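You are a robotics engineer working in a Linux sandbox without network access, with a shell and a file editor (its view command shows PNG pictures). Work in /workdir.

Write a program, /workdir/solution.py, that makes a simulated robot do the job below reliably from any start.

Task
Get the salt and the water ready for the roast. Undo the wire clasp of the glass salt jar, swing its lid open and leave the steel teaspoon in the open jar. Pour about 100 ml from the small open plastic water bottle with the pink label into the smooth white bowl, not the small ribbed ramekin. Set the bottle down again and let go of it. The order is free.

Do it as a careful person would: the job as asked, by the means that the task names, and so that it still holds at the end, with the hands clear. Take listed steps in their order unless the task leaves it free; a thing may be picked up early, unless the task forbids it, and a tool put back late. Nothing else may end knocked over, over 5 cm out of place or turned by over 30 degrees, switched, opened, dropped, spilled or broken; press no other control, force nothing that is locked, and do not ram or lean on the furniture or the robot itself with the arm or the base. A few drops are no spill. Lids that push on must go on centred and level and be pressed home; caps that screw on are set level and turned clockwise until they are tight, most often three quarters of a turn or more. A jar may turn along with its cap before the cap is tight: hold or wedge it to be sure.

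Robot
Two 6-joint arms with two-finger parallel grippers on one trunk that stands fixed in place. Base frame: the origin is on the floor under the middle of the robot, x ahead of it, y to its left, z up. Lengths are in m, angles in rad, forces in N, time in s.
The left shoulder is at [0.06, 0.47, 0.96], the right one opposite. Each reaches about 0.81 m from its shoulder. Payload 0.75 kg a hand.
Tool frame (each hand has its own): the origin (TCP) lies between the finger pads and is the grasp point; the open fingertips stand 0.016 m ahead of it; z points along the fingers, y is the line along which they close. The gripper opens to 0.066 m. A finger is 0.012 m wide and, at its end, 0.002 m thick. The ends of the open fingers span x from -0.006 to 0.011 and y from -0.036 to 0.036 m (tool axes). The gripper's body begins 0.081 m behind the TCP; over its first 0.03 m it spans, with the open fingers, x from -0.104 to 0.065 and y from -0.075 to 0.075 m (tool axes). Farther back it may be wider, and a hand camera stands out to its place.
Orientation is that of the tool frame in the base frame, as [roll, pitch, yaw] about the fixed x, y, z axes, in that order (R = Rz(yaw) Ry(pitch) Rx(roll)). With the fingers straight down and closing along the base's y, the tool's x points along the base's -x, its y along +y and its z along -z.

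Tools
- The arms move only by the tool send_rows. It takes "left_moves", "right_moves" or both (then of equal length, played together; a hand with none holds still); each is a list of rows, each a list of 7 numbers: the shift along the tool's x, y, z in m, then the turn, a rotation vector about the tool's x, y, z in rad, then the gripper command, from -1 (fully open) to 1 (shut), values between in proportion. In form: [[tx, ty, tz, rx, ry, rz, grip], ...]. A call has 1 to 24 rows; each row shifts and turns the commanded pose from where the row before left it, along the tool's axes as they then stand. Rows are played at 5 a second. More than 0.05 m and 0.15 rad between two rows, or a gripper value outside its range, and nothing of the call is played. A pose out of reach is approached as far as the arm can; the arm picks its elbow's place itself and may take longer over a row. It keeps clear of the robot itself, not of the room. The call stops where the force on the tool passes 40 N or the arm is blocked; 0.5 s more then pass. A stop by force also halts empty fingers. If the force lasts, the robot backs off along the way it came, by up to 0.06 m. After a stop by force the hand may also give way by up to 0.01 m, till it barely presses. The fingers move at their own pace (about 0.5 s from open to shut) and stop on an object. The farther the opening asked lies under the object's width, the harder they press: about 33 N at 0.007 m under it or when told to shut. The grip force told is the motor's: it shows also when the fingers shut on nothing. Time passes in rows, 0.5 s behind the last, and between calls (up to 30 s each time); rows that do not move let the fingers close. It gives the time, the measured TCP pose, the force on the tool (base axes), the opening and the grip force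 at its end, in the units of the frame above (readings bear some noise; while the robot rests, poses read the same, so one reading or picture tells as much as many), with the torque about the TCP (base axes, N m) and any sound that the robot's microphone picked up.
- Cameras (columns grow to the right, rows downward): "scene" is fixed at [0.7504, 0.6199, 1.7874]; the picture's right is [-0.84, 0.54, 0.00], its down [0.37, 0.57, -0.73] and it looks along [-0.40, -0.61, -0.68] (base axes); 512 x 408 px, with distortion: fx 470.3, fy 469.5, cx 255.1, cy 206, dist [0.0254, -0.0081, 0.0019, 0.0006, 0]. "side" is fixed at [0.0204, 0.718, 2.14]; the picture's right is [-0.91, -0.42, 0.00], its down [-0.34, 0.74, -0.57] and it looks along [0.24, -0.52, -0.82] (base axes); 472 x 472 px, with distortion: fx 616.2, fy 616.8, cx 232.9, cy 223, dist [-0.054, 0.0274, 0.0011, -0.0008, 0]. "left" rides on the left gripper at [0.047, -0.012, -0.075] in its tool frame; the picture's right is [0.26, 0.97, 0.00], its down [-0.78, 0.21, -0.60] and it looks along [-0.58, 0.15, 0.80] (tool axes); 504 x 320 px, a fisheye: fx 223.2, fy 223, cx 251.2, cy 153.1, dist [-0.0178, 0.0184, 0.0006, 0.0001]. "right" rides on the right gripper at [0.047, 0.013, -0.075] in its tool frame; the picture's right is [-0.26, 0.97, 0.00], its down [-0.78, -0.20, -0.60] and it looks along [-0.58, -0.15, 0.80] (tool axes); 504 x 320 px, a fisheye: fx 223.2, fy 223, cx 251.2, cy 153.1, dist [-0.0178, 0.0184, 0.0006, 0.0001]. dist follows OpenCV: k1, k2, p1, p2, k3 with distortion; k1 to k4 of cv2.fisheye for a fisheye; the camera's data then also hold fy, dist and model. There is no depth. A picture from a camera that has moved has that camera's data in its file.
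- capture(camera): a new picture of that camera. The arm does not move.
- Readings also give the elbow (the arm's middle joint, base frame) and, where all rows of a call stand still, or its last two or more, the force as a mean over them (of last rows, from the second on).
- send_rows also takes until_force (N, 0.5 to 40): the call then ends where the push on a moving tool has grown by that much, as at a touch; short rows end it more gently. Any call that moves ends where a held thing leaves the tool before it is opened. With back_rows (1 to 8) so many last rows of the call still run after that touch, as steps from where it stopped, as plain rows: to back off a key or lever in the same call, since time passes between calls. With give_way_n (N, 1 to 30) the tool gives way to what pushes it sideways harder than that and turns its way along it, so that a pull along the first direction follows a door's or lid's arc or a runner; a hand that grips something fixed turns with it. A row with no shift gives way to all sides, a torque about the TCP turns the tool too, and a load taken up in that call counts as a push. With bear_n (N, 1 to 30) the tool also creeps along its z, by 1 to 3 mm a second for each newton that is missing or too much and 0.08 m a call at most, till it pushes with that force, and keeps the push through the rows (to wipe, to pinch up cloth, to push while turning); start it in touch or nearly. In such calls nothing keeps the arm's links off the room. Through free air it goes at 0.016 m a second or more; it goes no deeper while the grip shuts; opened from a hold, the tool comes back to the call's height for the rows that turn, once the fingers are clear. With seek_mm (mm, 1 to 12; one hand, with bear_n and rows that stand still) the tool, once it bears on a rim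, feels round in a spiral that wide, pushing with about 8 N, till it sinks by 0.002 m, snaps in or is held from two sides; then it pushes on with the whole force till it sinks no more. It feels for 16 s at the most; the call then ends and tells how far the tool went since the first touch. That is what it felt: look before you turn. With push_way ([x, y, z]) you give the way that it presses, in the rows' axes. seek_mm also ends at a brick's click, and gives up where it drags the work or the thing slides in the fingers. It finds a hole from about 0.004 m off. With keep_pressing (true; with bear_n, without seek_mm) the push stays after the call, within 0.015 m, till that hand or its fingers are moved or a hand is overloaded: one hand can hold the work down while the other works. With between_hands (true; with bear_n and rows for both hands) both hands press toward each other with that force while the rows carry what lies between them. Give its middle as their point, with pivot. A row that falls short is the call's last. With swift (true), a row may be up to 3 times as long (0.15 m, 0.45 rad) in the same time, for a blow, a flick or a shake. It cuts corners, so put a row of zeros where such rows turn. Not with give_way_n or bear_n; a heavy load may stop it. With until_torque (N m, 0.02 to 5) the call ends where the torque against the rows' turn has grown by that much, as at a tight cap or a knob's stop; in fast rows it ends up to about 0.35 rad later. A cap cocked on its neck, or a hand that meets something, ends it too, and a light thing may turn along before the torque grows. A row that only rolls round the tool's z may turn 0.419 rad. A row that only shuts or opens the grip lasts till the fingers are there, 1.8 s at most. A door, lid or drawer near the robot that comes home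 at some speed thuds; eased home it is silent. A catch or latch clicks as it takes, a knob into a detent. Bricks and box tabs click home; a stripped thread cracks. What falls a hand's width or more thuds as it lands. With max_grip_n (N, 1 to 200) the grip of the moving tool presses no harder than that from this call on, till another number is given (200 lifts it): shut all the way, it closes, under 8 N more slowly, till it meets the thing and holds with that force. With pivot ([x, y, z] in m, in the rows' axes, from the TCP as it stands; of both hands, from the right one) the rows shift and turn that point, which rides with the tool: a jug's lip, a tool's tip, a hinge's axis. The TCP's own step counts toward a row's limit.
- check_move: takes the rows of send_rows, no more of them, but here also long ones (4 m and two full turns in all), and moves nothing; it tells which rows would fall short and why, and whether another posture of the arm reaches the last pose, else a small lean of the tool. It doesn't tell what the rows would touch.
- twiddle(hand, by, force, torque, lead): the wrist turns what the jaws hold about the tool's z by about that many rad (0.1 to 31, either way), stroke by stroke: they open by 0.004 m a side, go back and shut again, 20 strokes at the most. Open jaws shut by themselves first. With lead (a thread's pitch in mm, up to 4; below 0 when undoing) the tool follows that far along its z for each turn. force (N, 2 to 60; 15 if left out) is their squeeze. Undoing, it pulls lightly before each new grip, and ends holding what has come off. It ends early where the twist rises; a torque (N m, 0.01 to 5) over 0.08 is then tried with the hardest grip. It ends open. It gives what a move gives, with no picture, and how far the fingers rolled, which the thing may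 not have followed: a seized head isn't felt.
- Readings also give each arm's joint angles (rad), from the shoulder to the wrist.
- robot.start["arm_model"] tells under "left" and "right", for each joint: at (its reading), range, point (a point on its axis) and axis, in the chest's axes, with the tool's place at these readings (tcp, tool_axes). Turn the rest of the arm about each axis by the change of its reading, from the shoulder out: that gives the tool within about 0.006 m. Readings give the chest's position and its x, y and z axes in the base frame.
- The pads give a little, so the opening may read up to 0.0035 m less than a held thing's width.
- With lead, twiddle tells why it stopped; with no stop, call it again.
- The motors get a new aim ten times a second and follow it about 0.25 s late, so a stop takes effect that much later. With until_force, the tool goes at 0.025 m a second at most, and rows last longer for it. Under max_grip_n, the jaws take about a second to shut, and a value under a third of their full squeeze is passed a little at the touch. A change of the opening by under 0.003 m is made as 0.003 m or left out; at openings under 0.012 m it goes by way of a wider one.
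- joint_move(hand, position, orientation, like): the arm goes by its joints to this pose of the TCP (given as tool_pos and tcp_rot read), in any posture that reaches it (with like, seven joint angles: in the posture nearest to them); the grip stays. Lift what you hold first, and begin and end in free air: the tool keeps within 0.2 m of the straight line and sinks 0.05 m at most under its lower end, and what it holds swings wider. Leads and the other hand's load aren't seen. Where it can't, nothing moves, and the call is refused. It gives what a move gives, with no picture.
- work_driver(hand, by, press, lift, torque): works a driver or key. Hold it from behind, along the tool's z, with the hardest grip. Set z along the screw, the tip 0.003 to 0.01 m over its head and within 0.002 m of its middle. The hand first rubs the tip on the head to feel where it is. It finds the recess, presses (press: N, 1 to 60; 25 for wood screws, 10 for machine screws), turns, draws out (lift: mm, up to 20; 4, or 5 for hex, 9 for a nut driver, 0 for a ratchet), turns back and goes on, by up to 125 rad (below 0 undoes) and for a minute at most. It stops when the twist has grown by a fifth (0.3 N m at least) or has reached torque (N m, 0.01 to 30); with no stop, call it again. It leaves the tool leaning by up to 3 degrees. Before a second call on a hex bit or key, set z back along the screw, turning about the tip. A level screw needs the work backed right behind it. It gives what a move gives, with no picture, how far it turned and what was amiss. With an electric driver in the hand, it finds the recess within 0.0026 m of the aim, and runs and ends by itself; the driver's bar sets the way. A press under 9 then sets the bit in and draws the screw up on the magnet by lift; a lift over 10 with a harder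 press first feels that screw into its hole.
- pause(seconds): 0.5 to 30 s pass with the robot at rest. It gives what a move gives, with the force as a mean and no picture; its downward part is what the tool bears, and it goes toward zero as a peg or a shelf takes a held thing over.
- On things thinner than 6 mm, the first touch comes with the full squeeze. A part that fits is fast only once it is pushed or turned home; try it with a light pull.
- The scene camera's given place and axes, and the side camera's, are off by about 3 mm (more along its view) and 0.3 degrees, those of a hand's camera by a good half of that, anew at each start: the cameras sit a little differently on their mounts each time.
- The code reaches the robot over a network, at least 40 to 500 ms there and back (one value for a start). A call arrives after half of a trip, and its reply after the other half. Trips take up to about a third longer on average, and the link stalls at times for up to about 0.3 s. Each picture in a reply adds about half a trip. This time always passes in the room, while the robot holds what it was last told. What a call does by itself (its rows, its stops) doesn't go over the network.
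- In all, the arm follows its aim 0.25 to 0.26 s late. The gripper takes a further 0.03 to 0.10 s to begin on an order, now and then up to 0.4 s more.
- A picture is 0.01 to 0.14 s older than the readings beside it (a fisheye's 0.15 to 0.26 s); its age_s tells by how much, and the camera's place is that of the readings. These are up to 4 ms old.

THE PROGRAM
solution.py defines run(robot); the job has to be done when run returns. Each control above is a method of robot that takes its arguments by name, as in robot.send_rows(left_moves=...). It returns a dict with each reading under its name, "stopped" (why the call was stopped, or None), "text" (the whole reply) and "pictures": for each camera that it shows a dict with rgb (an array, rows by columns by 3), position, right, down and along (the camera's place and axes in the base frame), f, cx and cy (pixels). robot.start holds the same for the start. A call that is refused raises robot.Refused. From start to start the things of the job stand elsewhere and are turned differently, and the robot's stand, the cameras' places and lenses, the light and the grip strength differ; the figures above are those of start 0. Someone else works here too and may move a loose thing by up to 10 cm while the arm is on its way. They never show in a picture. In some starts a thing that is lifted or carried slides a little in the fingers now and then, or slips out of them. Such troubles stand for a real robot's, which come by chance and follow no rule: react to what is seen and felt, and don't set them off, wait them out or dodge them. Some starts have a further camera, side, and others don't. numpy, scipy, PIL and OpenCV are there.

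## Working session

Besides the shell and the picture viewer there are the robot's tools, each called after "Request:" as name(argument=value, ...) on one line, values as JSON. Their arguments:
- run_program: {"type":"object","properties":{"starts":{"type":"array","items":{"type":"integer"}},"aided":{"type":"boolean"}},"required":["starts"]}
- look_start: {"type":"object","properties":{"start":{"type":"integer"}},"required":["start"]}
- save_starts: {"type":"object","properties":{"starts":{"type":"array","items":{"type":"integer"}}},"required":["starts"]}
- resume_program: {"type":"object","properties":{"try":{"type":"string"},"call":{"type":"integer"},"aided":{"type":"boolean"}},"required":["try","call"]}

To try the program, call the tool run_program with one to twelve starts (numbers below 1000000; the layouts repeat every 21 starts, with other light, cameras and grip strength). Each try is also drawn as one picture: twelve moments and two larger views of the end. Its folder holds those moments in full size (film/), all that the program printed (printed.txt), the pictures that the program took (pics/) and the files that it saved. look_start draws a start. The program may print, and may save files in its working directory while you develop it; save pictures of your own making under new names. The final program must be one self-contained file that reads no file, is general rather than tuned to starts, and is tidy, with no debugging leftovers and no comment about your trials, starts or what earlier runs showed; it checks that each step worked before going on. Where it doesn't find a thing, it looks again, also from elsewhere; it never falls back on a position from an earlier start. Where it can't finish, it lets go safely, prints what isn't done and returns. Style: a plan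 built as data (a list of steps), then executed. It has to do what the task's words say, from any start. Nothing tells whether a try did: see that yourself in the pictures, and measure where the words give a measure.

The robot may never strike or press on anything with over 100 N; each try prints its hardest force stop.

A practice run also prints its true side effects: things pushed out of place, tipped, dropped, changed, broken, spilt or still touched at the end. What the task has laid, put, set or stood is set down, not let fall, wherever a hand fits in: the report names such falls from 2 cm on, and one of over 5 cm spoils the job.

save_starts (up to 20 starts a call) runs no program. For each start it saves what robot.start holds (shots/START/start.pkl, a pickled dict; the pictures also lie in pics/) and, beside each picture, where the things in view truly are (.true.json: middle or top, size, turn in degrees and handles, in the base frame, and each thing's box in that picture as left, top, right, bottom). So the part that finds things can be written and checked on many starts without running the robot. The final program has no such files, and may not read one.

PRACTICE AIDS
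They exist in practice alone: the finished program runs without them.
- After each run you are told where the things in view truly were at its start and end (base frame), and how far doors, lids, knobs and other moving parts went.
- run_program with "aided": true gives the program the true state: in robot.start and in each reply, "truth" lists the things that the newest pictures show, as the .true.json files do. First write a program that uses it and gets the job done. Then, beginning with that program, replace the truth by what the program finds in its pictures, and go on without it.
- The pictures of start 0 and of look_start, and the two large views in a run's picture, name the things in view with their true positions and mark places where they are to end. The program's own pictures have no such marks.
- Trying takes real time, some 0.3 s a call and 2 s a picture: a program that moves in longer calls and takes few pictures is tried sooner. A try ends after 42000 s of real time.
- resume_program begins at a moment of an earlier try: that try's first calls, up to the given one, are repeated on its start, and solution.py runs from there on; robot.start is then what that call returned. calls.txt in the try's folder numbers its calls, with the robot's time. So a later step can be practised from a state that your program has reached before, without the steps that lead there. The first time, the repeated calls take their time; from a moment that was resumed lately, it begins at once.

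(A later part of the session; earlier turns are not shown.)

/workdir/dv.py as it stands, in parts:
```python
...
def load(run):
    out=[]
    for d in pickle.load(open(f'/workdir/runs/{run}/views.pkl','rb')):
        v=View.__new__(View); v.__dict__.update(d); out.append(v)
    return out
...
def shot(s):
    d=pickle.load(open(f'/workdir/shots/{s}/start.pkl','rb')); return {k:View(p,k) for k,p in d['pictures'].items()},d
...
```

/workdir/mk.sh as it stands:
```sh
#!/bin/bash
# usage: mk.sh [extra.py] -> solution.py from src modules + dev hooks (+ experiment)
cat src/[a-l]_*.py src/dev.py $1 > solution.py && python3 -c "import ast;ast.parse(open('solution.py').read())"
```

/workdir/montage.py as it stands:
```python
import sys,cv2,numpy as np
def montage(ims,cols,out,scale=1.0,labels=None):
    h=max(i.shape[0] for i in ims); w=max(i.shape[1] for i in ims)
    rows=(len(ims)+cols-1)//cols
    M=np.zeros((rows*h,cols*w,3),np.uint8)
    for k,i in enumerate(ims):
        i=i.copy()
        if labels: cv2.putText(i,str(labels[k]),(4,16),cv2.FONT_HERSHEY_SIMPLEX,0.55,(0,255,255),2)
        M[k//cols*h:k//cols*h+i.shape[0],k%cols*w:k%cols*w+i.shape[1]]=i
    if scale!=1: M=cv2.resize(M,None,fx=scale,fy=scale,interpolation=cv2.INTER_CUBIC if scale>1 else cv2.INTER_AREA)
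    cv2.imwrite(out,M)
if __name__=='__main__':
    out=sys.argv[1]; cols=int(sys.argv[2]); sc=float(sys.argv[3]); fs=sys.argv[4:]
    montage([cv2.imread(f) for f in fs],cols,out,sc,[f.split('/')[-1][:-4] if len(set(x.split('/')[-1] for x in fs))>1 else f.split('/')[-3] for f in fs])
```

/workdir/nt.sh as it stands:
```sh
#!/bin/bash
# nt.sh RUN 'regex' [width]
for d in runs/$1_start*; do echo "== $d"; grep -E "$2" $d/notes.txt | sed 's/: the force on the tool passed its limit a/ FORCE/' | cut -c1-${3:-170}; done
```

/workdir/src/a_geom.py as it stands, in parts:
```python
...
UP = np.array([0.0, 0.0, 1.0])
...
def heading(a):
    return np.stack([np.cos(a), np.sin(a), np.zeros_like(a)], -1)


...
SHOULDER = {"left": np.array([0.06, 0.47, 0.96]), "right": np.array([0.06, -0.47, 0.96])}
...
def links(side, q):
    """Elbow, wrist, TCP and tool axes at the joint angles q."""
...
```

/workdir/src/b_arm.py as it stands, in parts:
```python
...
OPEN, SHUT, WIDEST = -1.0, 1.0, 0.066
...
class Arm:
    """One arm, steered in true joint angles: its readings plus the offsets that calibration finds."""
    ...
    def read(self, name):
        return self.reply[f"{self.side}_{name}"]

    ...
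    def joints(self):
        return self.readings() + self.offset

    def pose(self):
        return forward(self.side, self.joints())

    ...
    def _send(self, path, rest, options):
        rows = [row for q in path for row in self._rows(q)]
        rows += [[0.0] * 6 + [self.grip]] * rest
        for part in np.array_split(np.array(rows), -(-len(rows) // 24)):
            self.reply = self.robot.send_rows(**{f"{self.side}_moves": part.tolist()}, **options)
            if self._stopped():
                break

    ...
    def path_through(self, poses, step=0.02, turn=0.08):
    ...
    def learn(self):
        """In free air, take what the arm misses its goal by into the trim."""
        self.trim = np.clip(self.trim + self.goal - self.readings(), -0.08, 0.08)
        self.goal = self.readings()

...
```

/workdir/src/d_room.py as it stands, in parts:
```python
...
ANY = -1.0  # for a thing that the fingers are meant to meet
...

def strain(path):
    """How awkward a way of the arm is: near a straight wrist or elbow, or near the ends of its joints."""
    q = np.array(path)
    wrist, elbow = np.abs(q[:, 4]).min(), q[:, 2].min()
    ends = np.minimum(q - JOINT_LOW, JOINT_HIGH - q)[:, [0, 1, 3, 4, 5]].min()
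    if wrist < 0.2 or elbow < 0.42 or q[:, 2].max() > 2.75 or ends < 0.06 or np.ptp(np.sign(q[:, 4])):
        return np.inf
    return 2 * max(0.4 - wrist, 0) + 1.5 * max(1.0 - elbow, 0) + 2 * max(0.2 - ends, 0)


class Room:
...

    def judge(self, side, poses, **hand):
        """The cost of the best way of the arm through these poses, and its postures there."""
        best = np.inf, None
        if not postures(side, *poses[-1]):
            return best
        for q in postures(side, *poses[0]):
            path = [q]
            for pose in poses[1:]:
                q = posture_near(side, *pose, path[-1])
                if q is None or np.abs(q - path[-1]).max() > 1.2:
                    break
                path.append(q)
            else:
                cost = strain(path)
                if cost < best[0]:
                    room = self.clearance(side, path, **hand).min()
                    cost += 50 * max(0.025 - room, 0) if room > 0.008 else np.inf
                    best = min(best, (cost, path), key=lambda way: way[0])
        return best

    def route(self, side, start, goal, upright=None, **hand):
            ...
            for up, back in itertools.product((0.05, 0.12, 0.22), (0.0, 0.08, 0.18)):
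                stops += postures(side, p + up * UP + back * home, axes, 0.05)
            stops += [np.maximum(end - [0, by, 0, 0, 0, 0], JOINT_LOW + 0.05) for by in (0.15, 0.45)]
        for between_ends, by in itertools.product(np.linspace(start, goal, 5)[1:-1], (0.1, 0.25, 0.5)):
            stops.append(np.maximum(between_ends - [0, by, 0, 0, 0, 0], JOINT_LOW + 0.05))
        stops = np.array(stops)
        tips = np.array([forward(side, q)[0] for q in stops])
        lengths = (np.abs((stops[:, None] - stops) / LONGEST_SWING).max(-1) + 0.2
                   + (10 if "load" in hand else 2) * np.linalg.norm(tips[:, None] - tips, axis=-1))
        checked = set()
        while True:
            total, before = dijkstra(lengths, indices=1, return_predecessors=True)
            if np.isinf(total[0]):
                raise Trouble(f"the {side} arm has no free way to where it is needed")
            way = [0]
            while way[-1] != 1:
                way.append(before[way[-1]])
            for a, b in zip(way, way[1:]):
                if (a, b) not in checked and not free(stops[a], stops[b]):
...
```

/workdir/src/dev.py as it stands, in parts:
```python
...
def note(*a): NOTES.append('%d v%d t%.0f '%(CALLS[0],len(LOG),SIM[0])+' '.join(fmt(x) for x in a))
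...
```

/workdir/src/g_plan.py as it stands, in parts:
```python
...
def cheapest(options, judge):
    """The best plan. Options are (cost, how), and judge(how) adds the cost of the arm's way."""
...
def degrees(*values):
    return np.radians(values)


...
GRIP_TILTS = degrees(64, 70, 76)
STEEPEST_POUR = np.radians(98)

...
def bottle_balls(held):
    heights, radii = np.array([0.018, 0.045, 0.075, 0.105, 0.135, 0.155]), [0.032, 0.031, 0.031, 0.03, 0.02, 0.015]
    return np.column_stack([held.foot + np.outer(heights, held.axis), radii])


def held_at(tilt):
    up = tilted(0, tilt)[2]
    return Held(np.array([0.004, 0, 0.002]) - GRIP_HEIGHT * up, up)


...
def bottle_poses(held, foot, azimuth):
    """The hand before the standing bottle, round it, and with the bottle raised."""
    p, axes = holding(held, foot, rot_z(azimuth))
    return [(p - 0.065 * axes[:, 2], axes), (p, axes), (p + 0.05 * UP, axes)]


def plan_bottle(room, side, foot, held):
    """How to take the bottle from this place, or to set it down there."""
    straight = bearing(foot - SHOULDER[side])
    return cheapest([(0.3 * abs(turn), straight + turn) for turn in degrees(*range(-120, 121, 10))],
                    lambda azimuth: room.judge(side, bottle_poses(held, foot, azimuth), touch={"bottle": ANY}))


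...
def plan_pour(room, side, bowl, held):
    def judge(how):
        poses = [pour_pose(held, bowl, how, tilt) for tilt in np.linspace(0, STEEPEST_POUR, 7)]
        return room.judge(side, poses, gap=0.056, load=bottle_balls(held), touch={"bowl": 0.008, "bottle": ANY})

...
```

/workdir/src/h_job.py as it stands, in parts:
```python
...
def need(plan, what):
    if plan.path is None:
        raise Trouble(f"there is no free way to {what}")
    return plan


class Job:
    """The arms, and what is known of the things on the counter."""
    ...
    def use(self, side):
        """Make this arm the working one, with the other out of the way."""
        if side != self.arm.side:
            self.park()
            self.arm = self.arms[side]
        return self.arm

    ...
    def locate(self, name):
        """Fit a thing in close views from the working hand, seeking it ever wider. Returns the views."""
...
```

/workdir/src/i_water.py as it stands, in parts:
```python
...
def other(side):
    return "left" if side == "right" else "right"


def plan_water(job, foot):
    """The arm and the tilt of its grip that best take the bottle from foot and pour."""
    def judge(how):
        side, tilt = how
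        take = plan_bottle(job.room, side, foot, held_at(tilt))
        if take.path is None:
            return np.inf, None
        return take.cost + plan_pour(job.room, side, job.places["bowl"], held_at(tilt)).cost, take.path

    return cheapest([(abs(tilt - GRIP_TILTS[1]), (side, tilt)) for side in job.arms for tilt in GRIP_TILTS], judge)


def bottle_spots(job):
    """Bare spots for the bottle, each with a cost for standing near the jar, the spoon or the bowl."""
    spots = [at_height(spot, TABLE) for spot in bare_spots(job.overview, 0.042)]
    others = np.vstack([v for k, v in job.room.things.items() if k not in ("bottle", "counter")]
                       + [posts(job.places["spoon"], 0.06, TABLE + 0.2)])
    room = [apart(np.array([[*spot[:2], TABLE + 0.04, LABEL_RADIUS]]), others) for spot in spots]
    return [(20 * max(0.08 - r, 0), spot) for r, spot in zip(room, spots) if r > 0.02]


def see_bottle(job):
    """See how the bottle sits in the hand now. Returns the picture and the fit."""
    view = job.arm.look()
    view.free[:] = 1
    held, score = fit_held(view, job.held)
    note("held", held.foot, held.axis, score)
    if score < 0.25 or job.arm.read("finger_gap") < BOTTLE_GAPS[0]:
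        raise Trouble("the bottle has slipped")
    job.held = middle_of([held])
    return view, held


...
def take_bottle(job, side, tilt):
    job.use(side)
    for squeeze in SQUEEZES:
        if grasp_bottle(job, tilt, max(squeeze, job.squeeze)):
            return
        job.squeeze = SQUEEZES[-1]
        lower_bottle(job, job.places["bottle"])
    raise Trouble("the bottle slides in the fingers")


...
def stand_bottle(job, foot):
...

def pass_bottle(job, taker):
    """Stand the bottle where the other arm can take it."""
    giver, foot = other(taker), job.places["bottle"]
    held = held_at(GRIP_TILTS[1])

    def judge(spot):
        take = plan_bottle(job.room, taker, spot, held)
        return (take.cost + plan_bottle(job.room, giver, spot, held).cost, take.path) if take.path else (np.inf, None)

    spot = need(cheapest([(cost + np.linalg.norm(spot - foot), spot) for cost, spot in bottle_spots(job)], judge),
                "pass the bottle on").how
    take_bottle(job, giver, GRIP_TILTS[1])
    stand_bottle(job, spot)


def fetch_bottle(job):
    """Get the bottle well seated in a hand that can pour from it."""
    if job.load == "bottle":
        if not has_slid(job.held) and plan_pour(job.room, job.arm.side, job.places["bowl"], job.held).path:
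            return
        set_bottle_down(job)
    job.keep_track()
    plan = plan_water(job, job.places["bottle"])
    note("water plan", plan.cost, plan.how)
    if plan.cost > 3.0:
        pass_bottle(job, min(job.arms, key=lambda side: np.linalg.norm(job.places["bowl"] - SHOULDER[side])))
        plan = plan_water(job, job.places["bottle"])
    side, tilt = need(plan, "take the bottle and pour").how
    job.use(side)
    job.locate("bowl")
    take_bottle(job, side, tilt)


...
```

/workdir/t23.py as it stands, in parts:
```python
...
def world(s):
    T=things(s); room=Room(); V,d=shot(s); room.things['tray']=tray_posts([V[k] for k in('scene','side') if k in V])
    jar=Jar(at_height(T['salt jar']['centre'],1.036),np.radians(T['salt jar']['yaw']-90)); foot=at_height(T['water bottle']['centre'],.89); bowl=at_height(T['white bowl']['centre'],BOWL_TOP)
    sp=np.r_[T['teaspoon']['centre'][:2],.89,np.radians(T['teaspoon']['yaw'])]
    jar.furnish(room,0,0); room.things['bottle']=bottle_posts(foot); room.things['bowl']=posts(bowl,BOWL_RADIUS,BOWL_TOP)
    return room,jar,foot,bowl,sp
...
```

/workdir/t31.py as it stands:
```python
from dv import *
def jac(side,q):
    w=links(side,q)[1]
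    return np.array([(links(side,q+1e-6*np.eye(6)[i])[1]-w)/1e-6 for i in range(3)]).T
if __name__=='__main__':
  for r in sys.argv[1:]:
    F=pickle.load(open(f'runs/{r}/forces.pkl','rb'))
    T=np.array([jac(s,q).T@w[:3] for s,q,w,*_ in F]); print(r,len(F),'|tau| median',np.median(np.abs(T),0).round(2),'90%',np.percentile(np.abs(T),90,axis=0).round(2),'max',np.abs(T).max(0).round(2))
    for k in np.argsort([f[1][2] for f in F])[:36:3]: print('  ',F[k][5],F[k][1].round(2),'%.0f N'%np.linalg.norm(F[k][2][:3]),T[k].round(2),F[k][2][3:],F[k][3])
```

View /workdir/v/a.png

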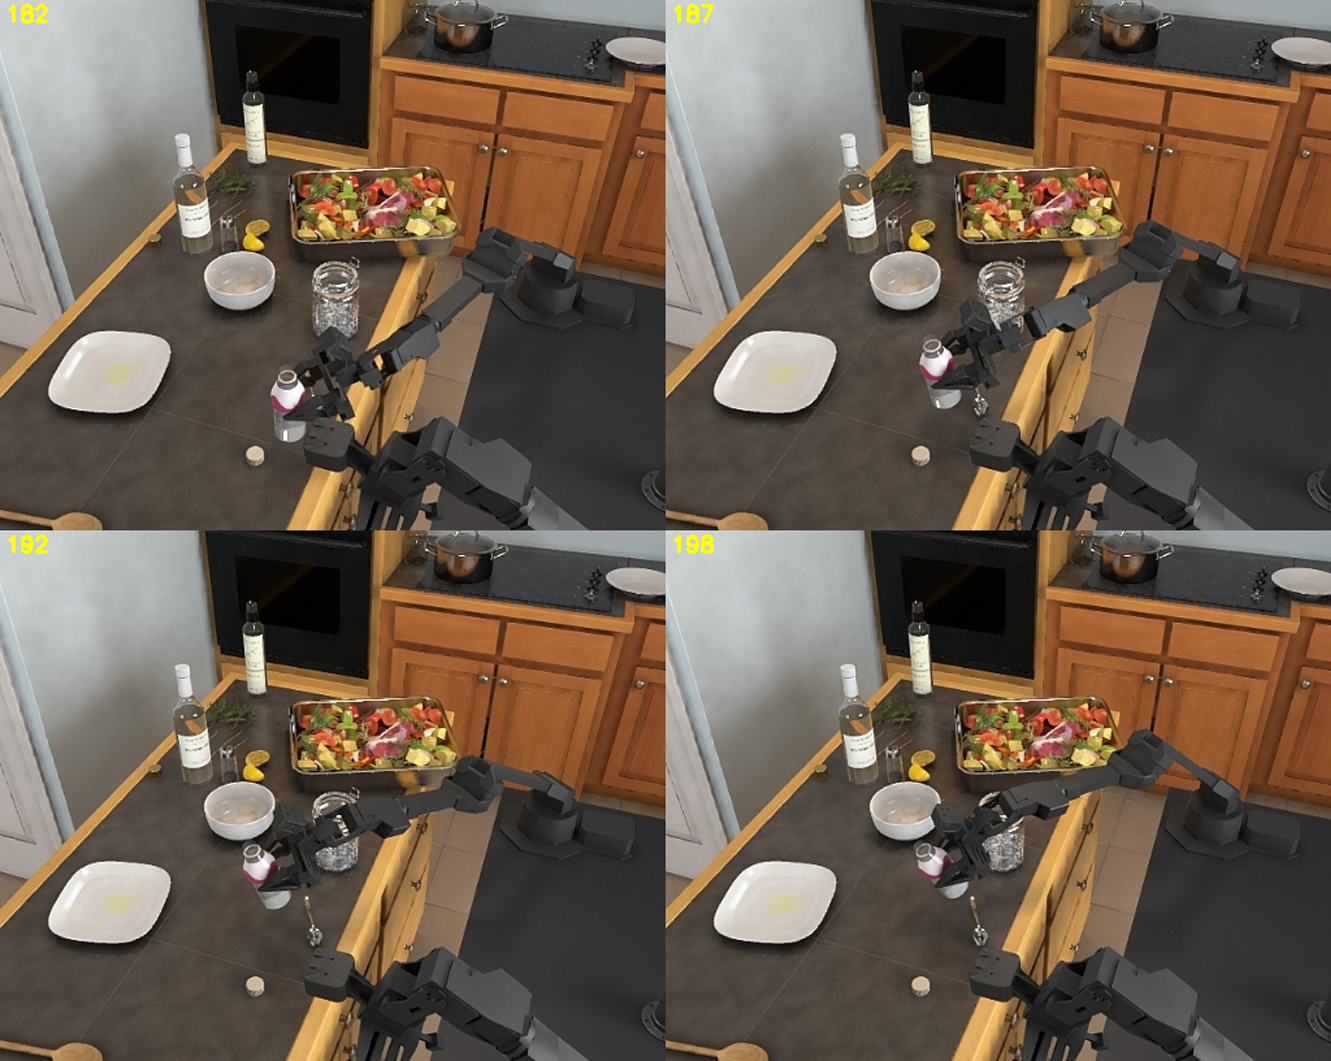

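```bash
cd /workdir && cat > x2.py <<'EOF'
def _run(robot):
    arm=Arm(robot,'right'); arm.grip=SHUT; arm.trim*=0
    q0=arm.joints(); note('start',q0)
    for k in range(1,9):
        q=q0+[0,-0.02*k,0,0,0,0]
        arm._send([q],2,{})
        note(k,'cmd',(q-q0)[1],'got',arm.joints()-q0,arm.read('contact_force'),arm.read('moment'),arm.pose()[0][2])
        if k in(1,4,8): note(arm.reply['text'][:600])
    for k in range(7,3,-1):
        q=q0+[0,-0.02*k,0,0,0,0]
        arm._send([q],2,{})
        note(k,'cmd',(q-q0)[1],'got',arm.joints()-q0,arm.read('contact_force'),arm.read('moment'),arm.pose()[0][2])
EOF
./mk.sh x2.py
```

```text
(no output)
```

Request:
resume_program(try="020_start1", call=168, aided=true)

```text
start 1: the program ran to its end; ended at 209 s after 0 calls; force stops 0; side effects: water bottle is still touched; picture: runs/021_start1/film.png
truly, at the start (base frame, m): wire clasp middle [0.454, -0.201, 1.029], turned to 0.0 degrees (shut 0.0, open 150.0); salt jar lid middle [0.478, -0.149, 1.03], turned to -0.0 degrees (shut 0.0, open 125.0); teaspoon middle [0.461, 0.04, 0.897], turned 120.0 degrees; salt jar middle [0.478, -0.149, 0.954], turned -25.0 degrees; water bottle middle [0.63, 0.018, 0.971], turned 37.0 degrees; white bowl middle [0.714, -0.177, 0.925], turned 101.0 degrees; potato chunk middle [0.38, -0.468, 0.963], turned -29.0 degrees; potato chunk middle [0.321, -0.499, 0.97], turned -120.0 degrees; rosemary sprig middle [0.421, -0.447, 0.959], turned 14.0 degrees; potato chunk middle [0.341, -0.484, 0.936], turned 79.0 degrees; potato chunk middle [0.416, -0.447, 0.931], turned -54.0 degrees; rosemary sprig middle [0.422, -0.478, 0.966], turned -92.0 degrees; green pepper strip middle [0.464, -0.418, 0.939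], turned 179.0 degrees; potato chunk middle [0.376, -0.468, 0.93], turned 132.0 degrees; potato chunk middle [0.454, -0.437, 0.939], turned 109.0 degrees; red onion slice middle [0.377, -0.509, 0.952], turned 2.0 degrees
truly, at the end (base frame, m): wire clasp middle [0.454, -0.201, 1.029], turned to 0.0 degrees (shut 0.0, open 150.0); salt jar lid middle [0.478, -0.149, 1.03], turned to -0.0 degrees (shut 0.0, open 125.0); teaspoon middle [0.461, 0.04, 0.897], turned 120.0 degrees; salt jar middle [0.478, -0.149, 0.954], turned -25.0 degrees; water bottle middle [0.453, 0.166, 0.972], turned -2.0 degrees; white bowl middle [0.714, -0.177, 0.925], turned 101.0 degrees; water bottle cap middle [0.5, 0.22, 0.898], turned 180.0 degrees; cutlery drawer middle [0.577, 0.123, 0.721], slid to 0.0 (shut 0.0, open 0.4); square plate middle [0.85, 0.135, 0.903], turned -168.0 degrees
truly, parts that move: wire clasp turns from 0 (shut) to 150 (open) degrees: 0 at the start, 0 to 0 on the way, 0 at the end; salt jar lid turns from 0 (shut) to 125 (open) degrees: -0 at the start, -0 to -0 on the way, -0 at the end; cutlery drawer slides from 0 (shut) to 400 (open) mm: 0 at the start, 0 to 0 on the way, 0 at the end
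Traceback (most recent call last):
  File "solution.py", line 1965, in run
    try: _run(Spy(robot))
         ~~~~^^^^^^^^^^^^
  File "solution.py", line 1972, in _run
    arm=Arm(robot,'right'); arm.grip=SHUT; arm.trim*=0
  File "solution.py", line 242, in __init__
    self.mounted = View(robot.start["pictures"][side], side).told, self.aim
                        ~~~~~~~~~~~~~~~~~~~~~~~^^^^^^
KeyError: 'right'
```

```bash
cd /workdir && sed -i "s/    arm=Arm(robot,'right');/    robot.start=dict(robot.start,pictures=robot.capture(camera='right')['pictures']); arm=Arm(robot,'right');/" x2.py && ./mk.sh x2.py
```

```text
(no output)
```

Request:
resume_program(try="020_start1", call=168)

```text
start 1: the program ran to its end; ended at 225 s after 13 calls; force stops 8, the hardest at 40 N; side effects: water bottle is still touched; picture: runs/022_start1/film.png
truly, at the start (base frame, m): wire clasp middle [0.454, -0.201, 1.029], turned to 0.0 degrees (shut 0.0, open 150.0); salt jar lid middle [0.478, -0.149, 1.03], turned to -0.0 degrees (shut 0.0, open 125.0); teaspoon middle [0.461, 0.04, 0.897], turned 120.0 degrees; salt jar middle [0.478, -0.149, 0.954], turned -25.0 degrees; water bottle middle [0.63, 0.018, 0.971], turned 37.0 degrees; white bowl middle [0.714, -0.177, 0.925], turned 101.0 degrees; potato chunk middle [0.38, -0.468, 0.963], turned -29.0 degrees; potato chunk middle [0.321, -0.499, 0.97], turned -120.0 degrees; rosemary sprig middle [0.421, -0.447, 0.959], turned 14.0 degrees; potato chunk middle [0.341, -0.484, 0.936], turned 79.0 degrees; potato chunk middle [0.416, -0.447, 0.931], turned -54.0 degrees; rosemary sprig middle [0.422, -0.478, 0.966], turned -92.0 degrees; green pepper strip middle [0.464, -0.418, 0.939],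 turned 179.0 degrees; potato chunk middle [0.376, -0.468, 0.93], turned 132.0 degrees; potato chunk middle [0.454, -0.437, 0.939], turned 109.0 degrees; red onion slice middle [0.377, -0.509, 0.952], turned 2.0 degrees
truly, at the end (base frame, m): wire clasp middle [0.454, -0.201, 1.029], turned to 0.0 degrees (shut 0.0, open 150.0); salt jar lid middle [0.478, -0.149, 1.03], turned to -0.0 degrees (shut 0.0, open 125.0); teaspoon middle [0.461, 0.04, 0.897], turned 120.0 degrees; salt jar middle [0.478, -0.149, 0.954], turned -25.0 degrees; water bottle middle [0.451, 0.167, 0.984], turned -1.0 degrees; white bowl middle [0.714, -0.177, 0.925], turned 101.0 degrees; water bottle cap middle [0.5, 0.22, 0.898], turned 180.0 degrees; cutlery drawer middle [0.577, 0.123, 0.721], slid to 0.0 (shut 0.0, open 0.4); square plate middle [0.85, 0.135, 0.903], turned -168.0 degrees
truly, parts that move: wire clasp turns from 0 (shut) to 150 (open) degrees: 0 at the start, 0 to 0 on the way, 0 at the end; salt jar lid turns from 0 (shut) to 125 (open) degrees: -0 at the start, -0 to -0 on the way, -0 at the end; cutlery drawer slides from 0 (shut) to 400 (open) mm: 0 at the start, 0 to 0 on the way, 0 at the end
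```

```bash
cd /workdir && cut -c1-260 runs/022_start1/notes.txt | head -60
```

```text
1 v1 t208 start [1.109 0.9324 0.8655 -1.393 0.4473 1.606]
2 v1 t210 1 cmd -0.020 got [0.0003 -0.0016 -0.0004 -0.0174 0.0009 0.0202] (13.900 30.100 -15.300) (-0.030 0.120 -0.130) 0.971
2 v1 t210 time: 210.1
left_tool_pos: [0.229, 0.4676, 1.1968]
left_tcp_rot: [-3.108, 0.372, -3.098]
left_contact_force: [-0.8, 0.5, -1.4]
left_mean force: [-1.15, -0.75, -1.05]
left_moment: [0.02, -0.01, 0.02]
left_finger_gap: 0.0659
left_grasp_force: 0.0
left_joint angles: [-0.009, -0.735, 0.0, 1.742, 0.021, 1.765, 0.037]
left_elbow: [-0.0968, 0.469, 1.2219]
right_tool_pos: [0.4667, 0.1555, 0.9707]
right_tcp_rot: [2.794, 1.281, -2.854]
right_contact_force: [13.9, 30.1, -15.3]
right_mean force: [12.88, 26.83, -14.86]
right_moment: [-0.03, 0.12, -0.13]
right_finger_gap: 0.0506
right_grasp_force: 15.5
righ
3 v1 t211    STOP stopped in row 3 (right hand): the force on the tool passed its limit  ([1.108 0.93 0.866 -1.412 0.447 1.627] [2.8 5.8 0.1 0.05 0.12 0.09])
3 v1 t211 2 cmd -0.040 got [0.0004 -0.0019 0.0004 -0.0227 0.001 0.0246] (2.800 5.800 0.100) (0.050 0.120 0.090) 0.971
4 v1 t213 3 cmd -0.060 got [-0.0009 -0.0024 0.0005 0.0209 -0.0053 -0.0254] (6.900 15.900 -16.400) (-0.030 -0.060 -0.090) 0.968
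5 v1 t214    STOP stopped in row 3 (right hand): the force on the tool passed its limit  ([1.108 0.929 0.866 -1.386 0.442 1.602] [1.9 3.1 -1.3 0.05 -0.02 0.21])
5 v1 t214 4 cmd -0.080 got [-0.0001 -0.0033 0.0003 0.007 -0.0043 -0.0028] (1.900 3.100 -1.300) (0.050 -0.020 0.210) 0.970
5 v1 t214 time: 214.1
left_tool_pos: [0.229, 0.4676, 1.1969]
left_tcp_rot: [-3.108, 0.37, -3.096]
left_contact_force: [0.7, -0.7, -2.8]
left_mean force: [-0.59, -0.01, -1.52]
left_moment: [0.0, -0.24, 0.0]
left_finger_gap: 0.0659
left_grasp_force: 0.1
left_joint angles: [-0.009, -0.735, 0.0, 1.742, 0.021, 1.765, 0.037]
left_elbow: [-0.0968, 0.469, 1.2219]
right_tool_pos: [0.4658, 0.1558, 0.9697]
right_tcp_rot: [2.802, 1.272, -2.841]
right_contact_force: [1.9, 3.1, -1.3]
right_mean force: [11.95, 25.59, -19.79]
right_moment: [0.05, -0.02, 0.21]
right_finger_gap: 0.0506
right_grasp_force: 15.1
right_joint
6 v1 t215    STOP stopped in row 3 (right hand): the force on the tool passed its limit  ([1.108 0.929 0.871 -1.393 0.447 1.609] [4.5 6.9 -0.4 0.06 0.13 0.05])
6 v1 t215 5 cmd -0.100 got [-0.0002 -0.0036 0.0068 -0.0036 -0.0001 0.0072] (4.500 6.900 -0.400) (0.060 0.130 0.050) 0.968
7 v1 t217    STOP stopped in row 4 (right hand): the force on the tool passed its limit  ([1.11 0.929 0.874 -1.407 0.449 1.628] [4.2 7 -0.5 0.06 0.11 0.04])
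7 v1 t217 6 cmd -0.120 got [0.0011 -0.0036 0.0099 -0.0186 0.002 0.0269] (4.200 7.000 -0.500) (0.060 0.110 0.040) 0.968
8 v1 t218    STOP stopped in row 4 (right hand): the force on the tool passed its limit  ([1.11 0.927 0.878 -1.403 0.445 1.625] [5.2 6.1 -0.2 0.15 0.16 0.4])
8 v1 t218 7 cmd -0.140 got [0.0009 -0.0064 0.0136 -0.0127 -0.0023 0.021] (5.200 6.100 -0.200) (0.150 0.160 0.400) 0.967
9 v1 t219    STOP stopped in row 3 (right hand): the force on the tool passed its limit  ([1.11 0.922 0.888 -1.414 0.45 1.639] [3.7 9.3 -0.8 -0.06 0.07 -0.39])
9 v1 t219 8 cmd -0.160 got [0.0017 -0.0116 0.0242 -0.0251 0.0023 0.037] (3.700 9.300 -0.800) (-0.060 0.070 -0.390) 0.967
9 v1 t219 time: 219.4
left_tool_pos: [0.2289, 0.4676, 1.197]
left_tcp_rot: [-3.108, 0.37, -3.096]
left_contact_force: [1.5, 0.2, -0.8]
left_moment: [0.01, -0.2, 0.02]
left_finger_gap: 0.0659
left_grasp_force: 0.0
left_joint angles: [-0.009, -0.735, 0.0, 1.742, 0.021, 1.765, 0.037]
left_elbow: [-0.0968, 0.469, 1.2219]
```

```bash
cd /workdir && cat > t35.py <<'EOF'
from dv import *
from t31 import jac
def M(side,q,m):
    e,w,p,A=links(side,q); r=lambda x:(x-SHOULDER[side])@heading(q[0])
    return 9.81*(.825*r(e)+.91*r(w)+(.41+m)*r(p))
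import matplotlib; matplotlib.use('Agg'); import matplotlib.pyplot as plt
fig,ax=plt.subplots(2,4,figsize=(16,8))
for a,r in zip(ax.ravel(),sorted(glob.glob('runs/02[0]*/forces.pkl')+glob.glob('runs/019*/forces.pkl'))):
    F=pickle.load(open(r,'rb'))
    for side,c in(('left','b'),('right','r')):
        G=[f for f in F if f[0]==side]
        X=np.array([(M(s,q,.2*(g>10)),(jac(s,q).T@w[:3])[1],g>10) for s,q,w,st,g,_ in G])
        a.scatter(X[:,0],X[:,1],c=c,s=8+25*X[:,2],alpha=.5)
    a.set_title(r[5:-11]); a.grid(); a.set_xlim(0,13); a.set_ylim(-5,14)
plt.tight_layout(); plt.savefig('v/a.png',dpi=75)
EOF
python3 t35.py 2>&1 | tail -3
```

```text
    import matplotlib; matplotlib.use('Agg'); import matplotlib.pyplot as plt
    ^^^^^^^^^^^^^^^^^
ModuleNotFoundError: No module named 'matplotlib'
```

View /workdir/v/a.png

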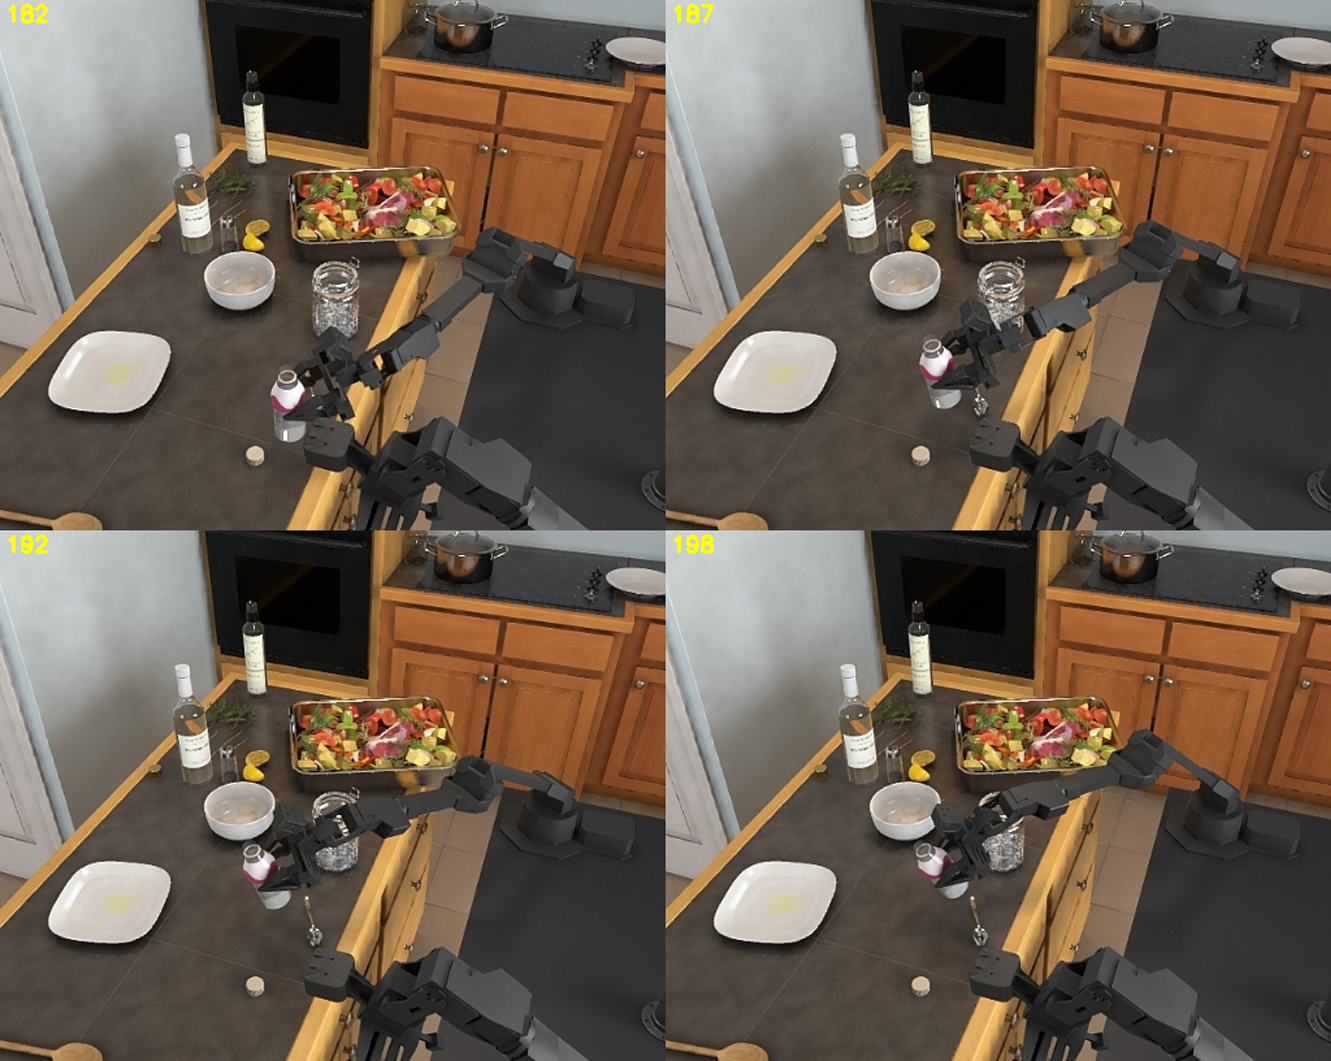

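```bash
cd /workdir && cat > t35.py <<'EOF'
from dv import *
from t31 import jac
def M(side,q,m):
    e,w,p,A=links(side,q); r=lambda x:(x-SHOULDER[side])@heading(q[0])
    return 9.81*(.825*r(e)+.91*r(w)+(.41+m)*r(p))
for r in sorted(glob.glob('runs/02[0]*/forces.pkl')+glob.glob('runs/019*/forces.pkl')):
    F=pickle.load(open(r,'rb'))
    for side in('left','right'):
        G=[f for f in F if f[0]==side]
        X=np.array([(M(s,q,.2*(g>10)),(jac(s,q).T@w[:3])[1],g>10) for s,q,w,st,g,_ in G])
        if X[:,0].max()<9: continue
        print(r[5:-11],side,' '.join('M%d..:%.1f/%.1f'%(a,X[m,1].min(),X[m,1].max()) for a in(3,5,7,9,10,11) for m in [(X[:,0]>=a)&(X[:,0]<a+(2 if a<9 else 1))] if m.any()),'Mmax %.2f'%X[:,0].max())
F=pickle.load(open('runs/020_start1/forces.pkl','rb'))
for s,q,w,st,g,c in F:
    if 96<c<107: print(c,s,q.round(3),'%.0f'%np.linalg.norm(w[:3]),(jac(s,q).T@w[:3]).round(1),'M %.2f'%M(s,q,.2))
EOF
python3 t35.py 2>&1 | cut -c1-200
```

```text
019_start0 right M3..:-1.7/3.2 M5..:-2.4/3.1 M7..:-2.8/5.4 M9..:-3.4/-1.5 M10..:-3.2/5.4 M11..:0.6/0.8 Mmax 11.44
019_start7 left M3..:-1.9/3.8 M5..:-2.4/3.7 M7..:-2.7/4.1 M9..:-1.4/-1.2 M10..:-1.6/0.6 M11..:-0.5/0.5 Mmax 11.07
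020_start0 right M3..:-1.8/3.1 M5..:-2.6/2.9 M7..:-3.1/5.0 M9..:-2.9/-2.9 M10..:-3.1/6.0 M11..:-2.8/6.7 Mmax 11.49
020_start1 left M3..:-1.7/2.8 M5..:-3.0/3.8 M7..:-2.8/5.8 M10..:-3.6/6.3 M11..:1.8/6.4 Mmax 11.47
020_start1 right M3..:-2.0/3.7 M5..:-2.5/3.1 M7..:-3.1/6.7 M9..:-2.7/5.8 M10..:-4.7/6.4 M11..:-2.9/12.7 Mmax 11.86
020_start10 left M3..:-2.1/3.6 M5..:-2.3/3.9 M7..:-2.9/4.1 M9..:-2.1/5.1 M10..:-1.9/5.4 Mmax 10.84
020_start16 right M3..:-2.0/3.4 M5..:-2.3/3.7 M7..:-2.9/7.5 M9..:-2.4/6.4 M10..:-3.6/5.5 M11..:-4.1/7.2 Mmax 11.47
020_start5 left M3..:-2.0/3.2 M5..:-2.3/3.9 M7..:-2.5/4.3 M9..:-0.8/4.8 M10..:-2.3/5.5 M11..:-2.2/5.3 Mmax 11.37
020_start7 left M3..:-2.0/3.1 M5..:-2.1/3.5 M7..:-2.6/4.4 M9..:-1.7/-0.3 M10..:-2.0/5.0 Mmax 10.63
97 left [-0.773  0.855  0.942  1.248  0.466 -1.442] 18 [-0.2  1.8 -1.1] M 11.47
98 left [-0.773  0.848  0.922  1.148  0.483 -1.332] 11 [0.6 6.4 3.2] M 11.46
99 left [-0.773  0.834  0.906  1.108  0.485 -1.285] 11 [-0.   6.2  3.2] M 11.44
101 left [-0.773  0.812  0.873  1.03   0.511 -1.194] 13 [0.9 6.3 2.5] M 11.40
103 left [-0.702  0.527  1.169  0.332  0.522 -0.398] 26 [-0.5  6.3 -0.2] M 10.05
104 left [-0.702  0.524  1.173  0.33   0.522 -0.398] 25 [-0.3  5.2 -0.7] M 10.03
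105 left [-0.621  0.337  1.468 -0.407  0.518  0.428] 21 [-0.3  5.8 -0.3] M 8.81
106 left [-0.539  0.15   1.759 -1.129  0.525  1.237] 19 [-0.5  4.4 -1.1] M 7.50
```

```bash
cd /workdir && cat > x2.py <<'EOF'
def _run(robot):
    robot.start=dict(robot.start,pictures=robot.capture(camera='right')['pictures']); arm=Arm(robot,'right'); arm.grip=SHUT; arm.trim*=0
    q0=arm.joints(); p0,A=arm.pose(); note('start',q0)
    def rep(k): note(k,'got',arm.joints()-q0,arm.read('contact_force'),arm.read('moment'),arm.pose()[0][2],arm.reply['stopped'] and 'STOP')
    for k in range(1,7):
        arm._send(arm.path_through([(p0+.015*k*UP,A)],.008),1,{}); rep(k)
    for lift,step in((.03,.03),(.06,.03),(.06,.01)):
        arm._send(arm.path_through([(p0+.004*UP,A)],.01),1,{}); arm.learn(); arm._send(arm.path_through([(p0+.004*UP,A)],.01),15,{}); rep('down')
        arm._send(arm.path_through([(p0+lift*UP,A)],step),2,{}); rep((lift,step))
EOF
./mk.sh x2.py
```

```text
(no output)
```

Request:
resume_program(try="020_start1", call=168)

```text
start 1: the program ran to its end; ended at 240 s after 16 calls; force stops 1, the hardest at 40 N; side effects: water bottle is still touched; picture: runs/023_start1/film.png
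truly, at the start (base frame, m): wire clasp middle [0.454, -0.201, 1.029], turned to 0.0 degrees (shut 0.0, open 150.0); salt jar lid middle [0.478, -0.149, 1.03], turned to -0.0 degrees (shut 0.0, open 125.0); teaspoon middle [0.461, 0.04, 0.897], turned 120.0 degrees; salt jar middle [0.478, -0.149, 0.954], turned -25.0 degrees; water bottle middle [0.63, 0.018, 0.971], turned 37.0 degrees; white bowl middle [0.714, -0.177, 0.925], turned 101.0 degrees; potato chunk middle [0.38, -0.468, 0.963], turned -29.0 degrees; potato chunk middle [0.321, -0.499, 0.97], turned -120.0 degrees; rosemary sprig middle [0.421, -0.447, 0.959], turned 14.0 degrees; potato chunk middle [0.341, -0.484, 0.936], turned 79.0 degrees; potato chunk middle [0.416, -0.447, 0.931], turned -54.0 degrees; rosemary sprig middle [0.422, -0.478, 0.966], turned -92.0 degrees; green pepper strip middle [0.464, -0.418, 0.939], turned 179.0 degrees; potato chunk middle [0.376, -0.468, 0.93], turned 132.0 degrees; potato chunk middle [0.454, -0.437, 0.939], turned 109.0 degrees; red onion slice middle [0.377, -0.509, 0.952], turned 2.0 degrees
truly, at the end (base frame, m): wire clasp middle [0.454, -0.201, 1.029], turned to 0.0 degrees (shut 0.0, open 150.0); salt jar lid middle [0.478, -0.149, 1.03], turned to -0.0 degrees (shut 0.0, open 125.0); teaspoon middle [0.461, 0.04, 0.897], turned 120.0 degrees; salt jar middle [0.478, -0.149, 0.954], turned -25.0 degrees; water bottle middle [0.455, 0.166, 0.997], turned -2.0 degrees; white bowl middle [0.714, -0.177, 0.925], turned 101.0 degrees; water bottle cap middle [0.5, 0.22, 0.898], turned 180.0 degrees; cutlery drawer middle [0.577, 0.123, 0.721], slid to 0.0 (shut 0.0, open 0.4); square plate middle [0.85, 0.135, 0.903], turned -168.0 degrees
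truly, parts that move: wire clasp turns from 0 (shut) to 150 (open) degrees: 0 at the start, 0 to 0 on the way, 0 at the end; salt jar lid turns from 0 (shut) to 125 (open) degrees: -0 at the start, -0 to -0 on the way, -0 at the end; cutlery drawer slides from 0 (shut) to 400 (open) mm: 0 at the start, 0 to 0 on the way, 0 at the end
```

```bash
cd /workdir && grep -v "STOP stopped" runs/023_start1/notes.txt | cut -c1-200 | head -60
```

```text
1 v1 t208 start [1.109 0.9324 0.8655 -1.393 0.4473 1.606]
2 v1 t210 1 got [-0.0001 -0.0012 -0.0227 0.0597 0.013 -0.0635] (5.200 7.700 -16.100) (0.100 -0.040 0.460) 0.974 None
3 v1 t211 2 got [0.0003 -0.0032 -0.0433 0.1262 0.0233 -0.1369] (8.300 14.400 -17.800) (0.120 -0.080 0.450) 0.979 None
4 v1 t213 3 got [0.0001 -0.0061 -0.0762 0.212 0.0339 -0.2346] (8.400 18.600 -18.500) (0.210 -0.100 0.410) 0.989 None
5 v1 t214 4 got [-0.0003 -0.0085 -0.0997 0.2749 0.0495 -0.3063] (11.600 24.000 -21.400) (0.190 -0.080 0.400) 0.995 None
6 v1 t215 5 got [-0.0002 -0.011 -0.1333 0.3407 0.0695 -0.3825] (13.400 28.100 -21.200) (0.210 -0.120 0.360) 1.006 None
7 v1 t217 6 got [0.0001 -0.0131 -0.1769 0.4087 0.0962 -0.4597] (14.100 30.400 -20.200) (0.210 -0.200 0.330) 1.020 None
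9 v1 t222 down got [0.0007 -0.0042 -0.0067 0.0339 -0.0027 -0.0377] (-2.000 -1.300 3.100) (-0.060 0.090 -0.370) 0.971 None
10 v1 t224 (0.030 0.030) got [0.0011 -0.0054 -0.0455 0.1569 0.0207 -0.1734] (1.600 1.200 -10.600) (0.150 -0.050 0.420) 0.979 None
12 v1 t230 down got [0.001 -0.0039 0.0005 0.0169 -0.0023 -0.0171] (3.300 8.700 -3.600) (-0.060 -0.040 -0.200) 0.969 None
13 v1 t231 (0.060 0.030) got [-0.0009 -0.0124 -0.1065 0.2949 0.0497 -0.3274] (3.100 6.600 -13.000) (0.190 -0.110 0.370) 1.000 None
15 v1 t237 down got [0.0002 -0.0046 -0.0096 0.0253 0.0052 -0.0241] (-6.900 -17.300 1.000) (0.050 -0.090 0.330) 0.974 None
16 v1 t240 (0.060 0.010) got [-0.0009 -0.0074 -0.0975 0.2829 0.0497 -0.3214] (5.300 10.300 -14.900) (0.170 -0.080 0.370) 0.993 None
16 v1 t240 cpu 0.072
```

```bash
cd /workdir
python3 - <<'EOF'
def sub(f,a,b,n=1):
    s=open(f).read(); assert s.count(a)>=1,(f,a); open(f,'w').write(s.replace(a,b,n))
f='src/d_room.py'
sub(f,'''def strain(path):
    """How awkward a way of the arm is: near a straight wrist or elbow, or near the ends of its joints."""
''','''def burden(q, mass):
    """A cost for reaching so far out that the shoulder may not lift the arm and this mass from rest."""
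    reach = [(p - SHOULDER["left"]) @ heading(q[0]) for p in links("left", q)[:3]]
    moment = 9.81 * np.dot([0.825, 0.91, 0.41 + mass], reach)
    return 3 * max(moment - 10.6, 0) ** 2


def strain(path, mass):
    """How awkward a way of the arm is: near a straight wrist or elbow, the ends of its joints or of its strength."""
''')
sub(f,'''    return 2 * max(0.4 - wrist, 0) + 1.5 * max(1.0 - elbow, 0) + 2 * max(0.2 - ends, 0)
''','''    return (2 * max(0.4 - wrist, 0) + 1.5 * max(1.0 - elbow, 0) + 2 * max(0.2 - ends, 0)
            + burden(q[q[:, 2].argmin()], mass))
''')
sub(f,'def judge(self, side, poses, **hand):','def judge(self, side, poses, mass=0.0, **hand):')
sub(f,'cost = strain(path)','cost = strain(path, mass)')
sub(f,'''                   + (10 if "load" in hand else 2) * np.linalg.norm(tips[:, None] - tips, axis=-1))
''','''                   + (10 if "load" in hand else 2) * np.linalg.norm(tips[:, None] - tips, axis=-1)
                   + 8 * np.maximum(1.0 - stops[:, 2], 0))
''')
f='src/g_plan.py'
sub(f,'STEEPEST_POUR = np.radians(98)','STEEPEST_POUR, BOTTLE_MASS = np.radians(98), 0.2')
sub(f,'bottle_poses(held, foot, azimuth), touch={"bottle": ANY}))','bottle_poses(held, foot, azimuth), BOTTLE_MASS, touch={"bottle": ANY}))')
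sub(f,'''        return room.judge(side, poses, gap=0.056, load=bottle_balls(held), touch={"bowl": 0.008, "bottle": ANY})''',
'''        return room.judge(side, poses, BOTTLE_MASS * 0.6, gap=0.056, load=bottle_balls(held),
                          touch={"bowl": 0.008, "bottle": ANY})''')
f='src/i_water.py'
s=open(f).read()
a=s.index('def plan_water(job, foot):'); b=s.index('def bottle_spots(job):')
s=s[:a]+s[b:]
a=s.index('def see_bottle(job):')
s=s[:a]+'''def plan_water(job):
    """The arm and the tilt of its grip for pouring, and a spot if the other arm is to stand the bottle there first."""
    foot = job.places["bottle"]

    @functools.cache
    def pouring(side, tilt):
        return plan_pour(job.room, side, job.places["bowl"], held_at(tilt)).cost

    @functools.cache
    def taking(side, tilt, *spot):
        return plan_bottle(job.room, side, np.array(spot), held_at(tilt)).cost

    def judge(how):
        side, tilt, spot = how
        stages = [(side, tilt, *foot)] if spot is None else [
            (other(side), GRIP_TILTS[1], *foot), (other(side), GRIP_TILTS[1], *spot), (side, tilt, *spot)]
        cost = pouring(side, tilt)
        for stage in stages:
            cost += taking(*stage) if cost < np.inf else 0
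        return cost, stages

    spots = [(0.0, None)] + [(0.6 + cost + np.linalg.norm(spot - foot), spot) for cost, spot in bottle_spots(job)]
    return cheapest([(cost + abs(tilt - GRIP_TILTS[1]), (side, tilt, spot))
                     for side in job.arms for tilt in GRIP_TILTS for cost, spot in spots], judge)


'''+s[a:]
a=s.index('def pass_bottle(job, taker):'); b=s.index('def fetch_bottle(job):')
s=s[:a]+s[b:]
a=s.index('    plan = plan_water(job, job.places["bottle"])\n    note("water plan"'); b=s.index('    job.use(side)\n    job.locate("bowl")')
s=s[:a]+'''    side, tilt, spot = need(plan_water(job), "take the bottle and pour").how
    note("water plan", side, tilt, spot)
    if spot is not None:
        take_bottle(job, other(side), GRIP_TILTS[1])
        stand_bottle(job, spot)
'''+s[b:]
open(f,'w').write(s)
EOF
cat > t25.py <<'EOF'
from t23 import *
def M(q,m):
    return 9.81*np.dot([.825,.91,.41+m],[(p-SHOULDER['left'])@heading(q[0]) for p in links('left',q)[:3]])
def fake(s):
    room,jar,foot,bowl,sp=world(s); job=Job.__new__(Job); job.room=room; job.arms={'left':0,'right':0}; job.places=dict(bottle=foot,bowl=bowl,spoon=sp,jar=jar.place); job.jar_yaw=jar.yaw
    job.overview=[v for k,v in shot(s)[0].items() if k in('scene','side')]; return job
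def info(p,m): return '%.1f M%.1f e%.2f'%(p.cost,max(M(q,m) for q in p.path),min(q[2] for q in p.path))
if __name__=='__main__':
  for s in map(int,sys.argv[1:]):
    job=fake(s); t=time.time(); p=plan_water(job); out='%2d %.1f '%(s,p.cost)
    if p.path:
        side,tilt,spot=p.how; out+='%s %.0f %s | '%(side,np.degrees(tilt),'' if spot is None else spot[:2])
        out+=' | '.join(info(plan_bottle(job.room,a,np.array(x),held_at(b)),.2) for a,b,*x in p.path)+' | pour '+info(plan_pour(job.room,side,job.places['bowl'],held_at(tilt)),.2)
    print(out,'%.1fs'%(time.time()-t),flush=True)
EOF
(python3 t25.py 0 1 2 3 4 5 6 7 8 9 10 > o1.txt 2>&1 & python3 t25.py 11 12 13 14 15 16 17 18 19 20 > o2.txt 2>&1; wait); cat o1.txt o2.txt | cut -c1-200 | head -40
```

```text
 0 1.6 right 76  | 0.9 M11.1 e1.13 | pour 0.5 M11.2 e0.93 3.9s
 1 6.0 right 70 [ 0.54 -0.04] | 1.5 M11.3 e1.01 | 0.2 M10.9 e1.13 | 1.9 M11.1 e0.70 | pour 0.6 M11.1 e0.90 3.2s
 2 2.0 right 70 [0.44 0.08] | 0.1 M6.8 e2.12 | 0.2 M8.0 e1.84 | 0.1 M10.2 e1.33 | pour 1.0 M11.3 e0.67 5.0s
 3 0.7 left 70  | 0.1 M6.8 e2.11 | pour 0.6 M10.6 e0.98 2.0s
 4 0.6 left 70  | 0.1 M5.1 e2.40 | pour 0.5 M11.3 e0.86 2.0s
 5 0.7 left 70  | 0.1 M4.6 e2.48 | pour 0.7 M11.3 e0.91 1.9s
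 6 0.7 left 70  | 0.1 M7.6 e1.96 | pour 0.6 M11.2 e0.95 1.8s
 7 0.5 left 76  | 0.0 M7.3 e2.10 | pour 0.4 M10.2 e1.17 2.1s
 8 0.9 left 70  | 0.1 M6.3 e2.22 | pour 0.8 M11.3 e0.90 2.0s
 9 0.5 left 70  | 0.1 M5.5 e2.34 | pour 0.4 M10.4 e1.06 1.8s
10 0.7 left 76  | 0.0 M5.2 e2.46 | pour 0.6 M10.9 e0.88 2.0s
11 1.7 right 70 [0.4  0.14] | 0.1 M9.9 e1.43 | 0.1 M6.1 e2.24 | 0.2 M10.8 e1.14 | pour 0.5 M11.1 e1.01 3.6s
12 0.8 left 70  | 0.2 M3.8 e2.52 | pour 0.7 M11.3 e0.92 1.9s
13 2.5 right 76 [ 0.4  -0.04] | 0.1 M9.7 e1.49 | 0.1 M9.1 e1.63 | 0.4 M9.6 e1.24 | pour 0.3 M10.7 e0.99 4.7s
14 0.5 left 70  | 0.1 M5.6 e2.33 | pour 0.4 M10.4 e1.06 1.6s
15 0.5 left 76  | 0.2 M4.6 e2.48 | pour 0.2 M10.4 e1.05 1.5s
16 2.2 right 70  | 1.8 M11.3 e0.98 | pour 0.4 M9.9 e1.18 3.1s
17 0.5 left 70  | 0.1 M5.7 e2.32 | pour 0.5 M10.3 e1.02 1.7s
18 2.1 right 76 [0.4  0.14] | 0.1 M9.0 e1.66 | 0.1 M6.1 e2.24 | 0.1 M10.8 e1.21 | pour 0.3 M10.5 e0.97 5.1s
19 0.6 left 70  | 0.1 M6.4 e2.19 | pour 0.5 M10.8 e1.02 1.9s
20 0.6 left 70  | 0.2 M3.6 e2.55 | pour 0.5 M11.2 e0.99 1.9s
```

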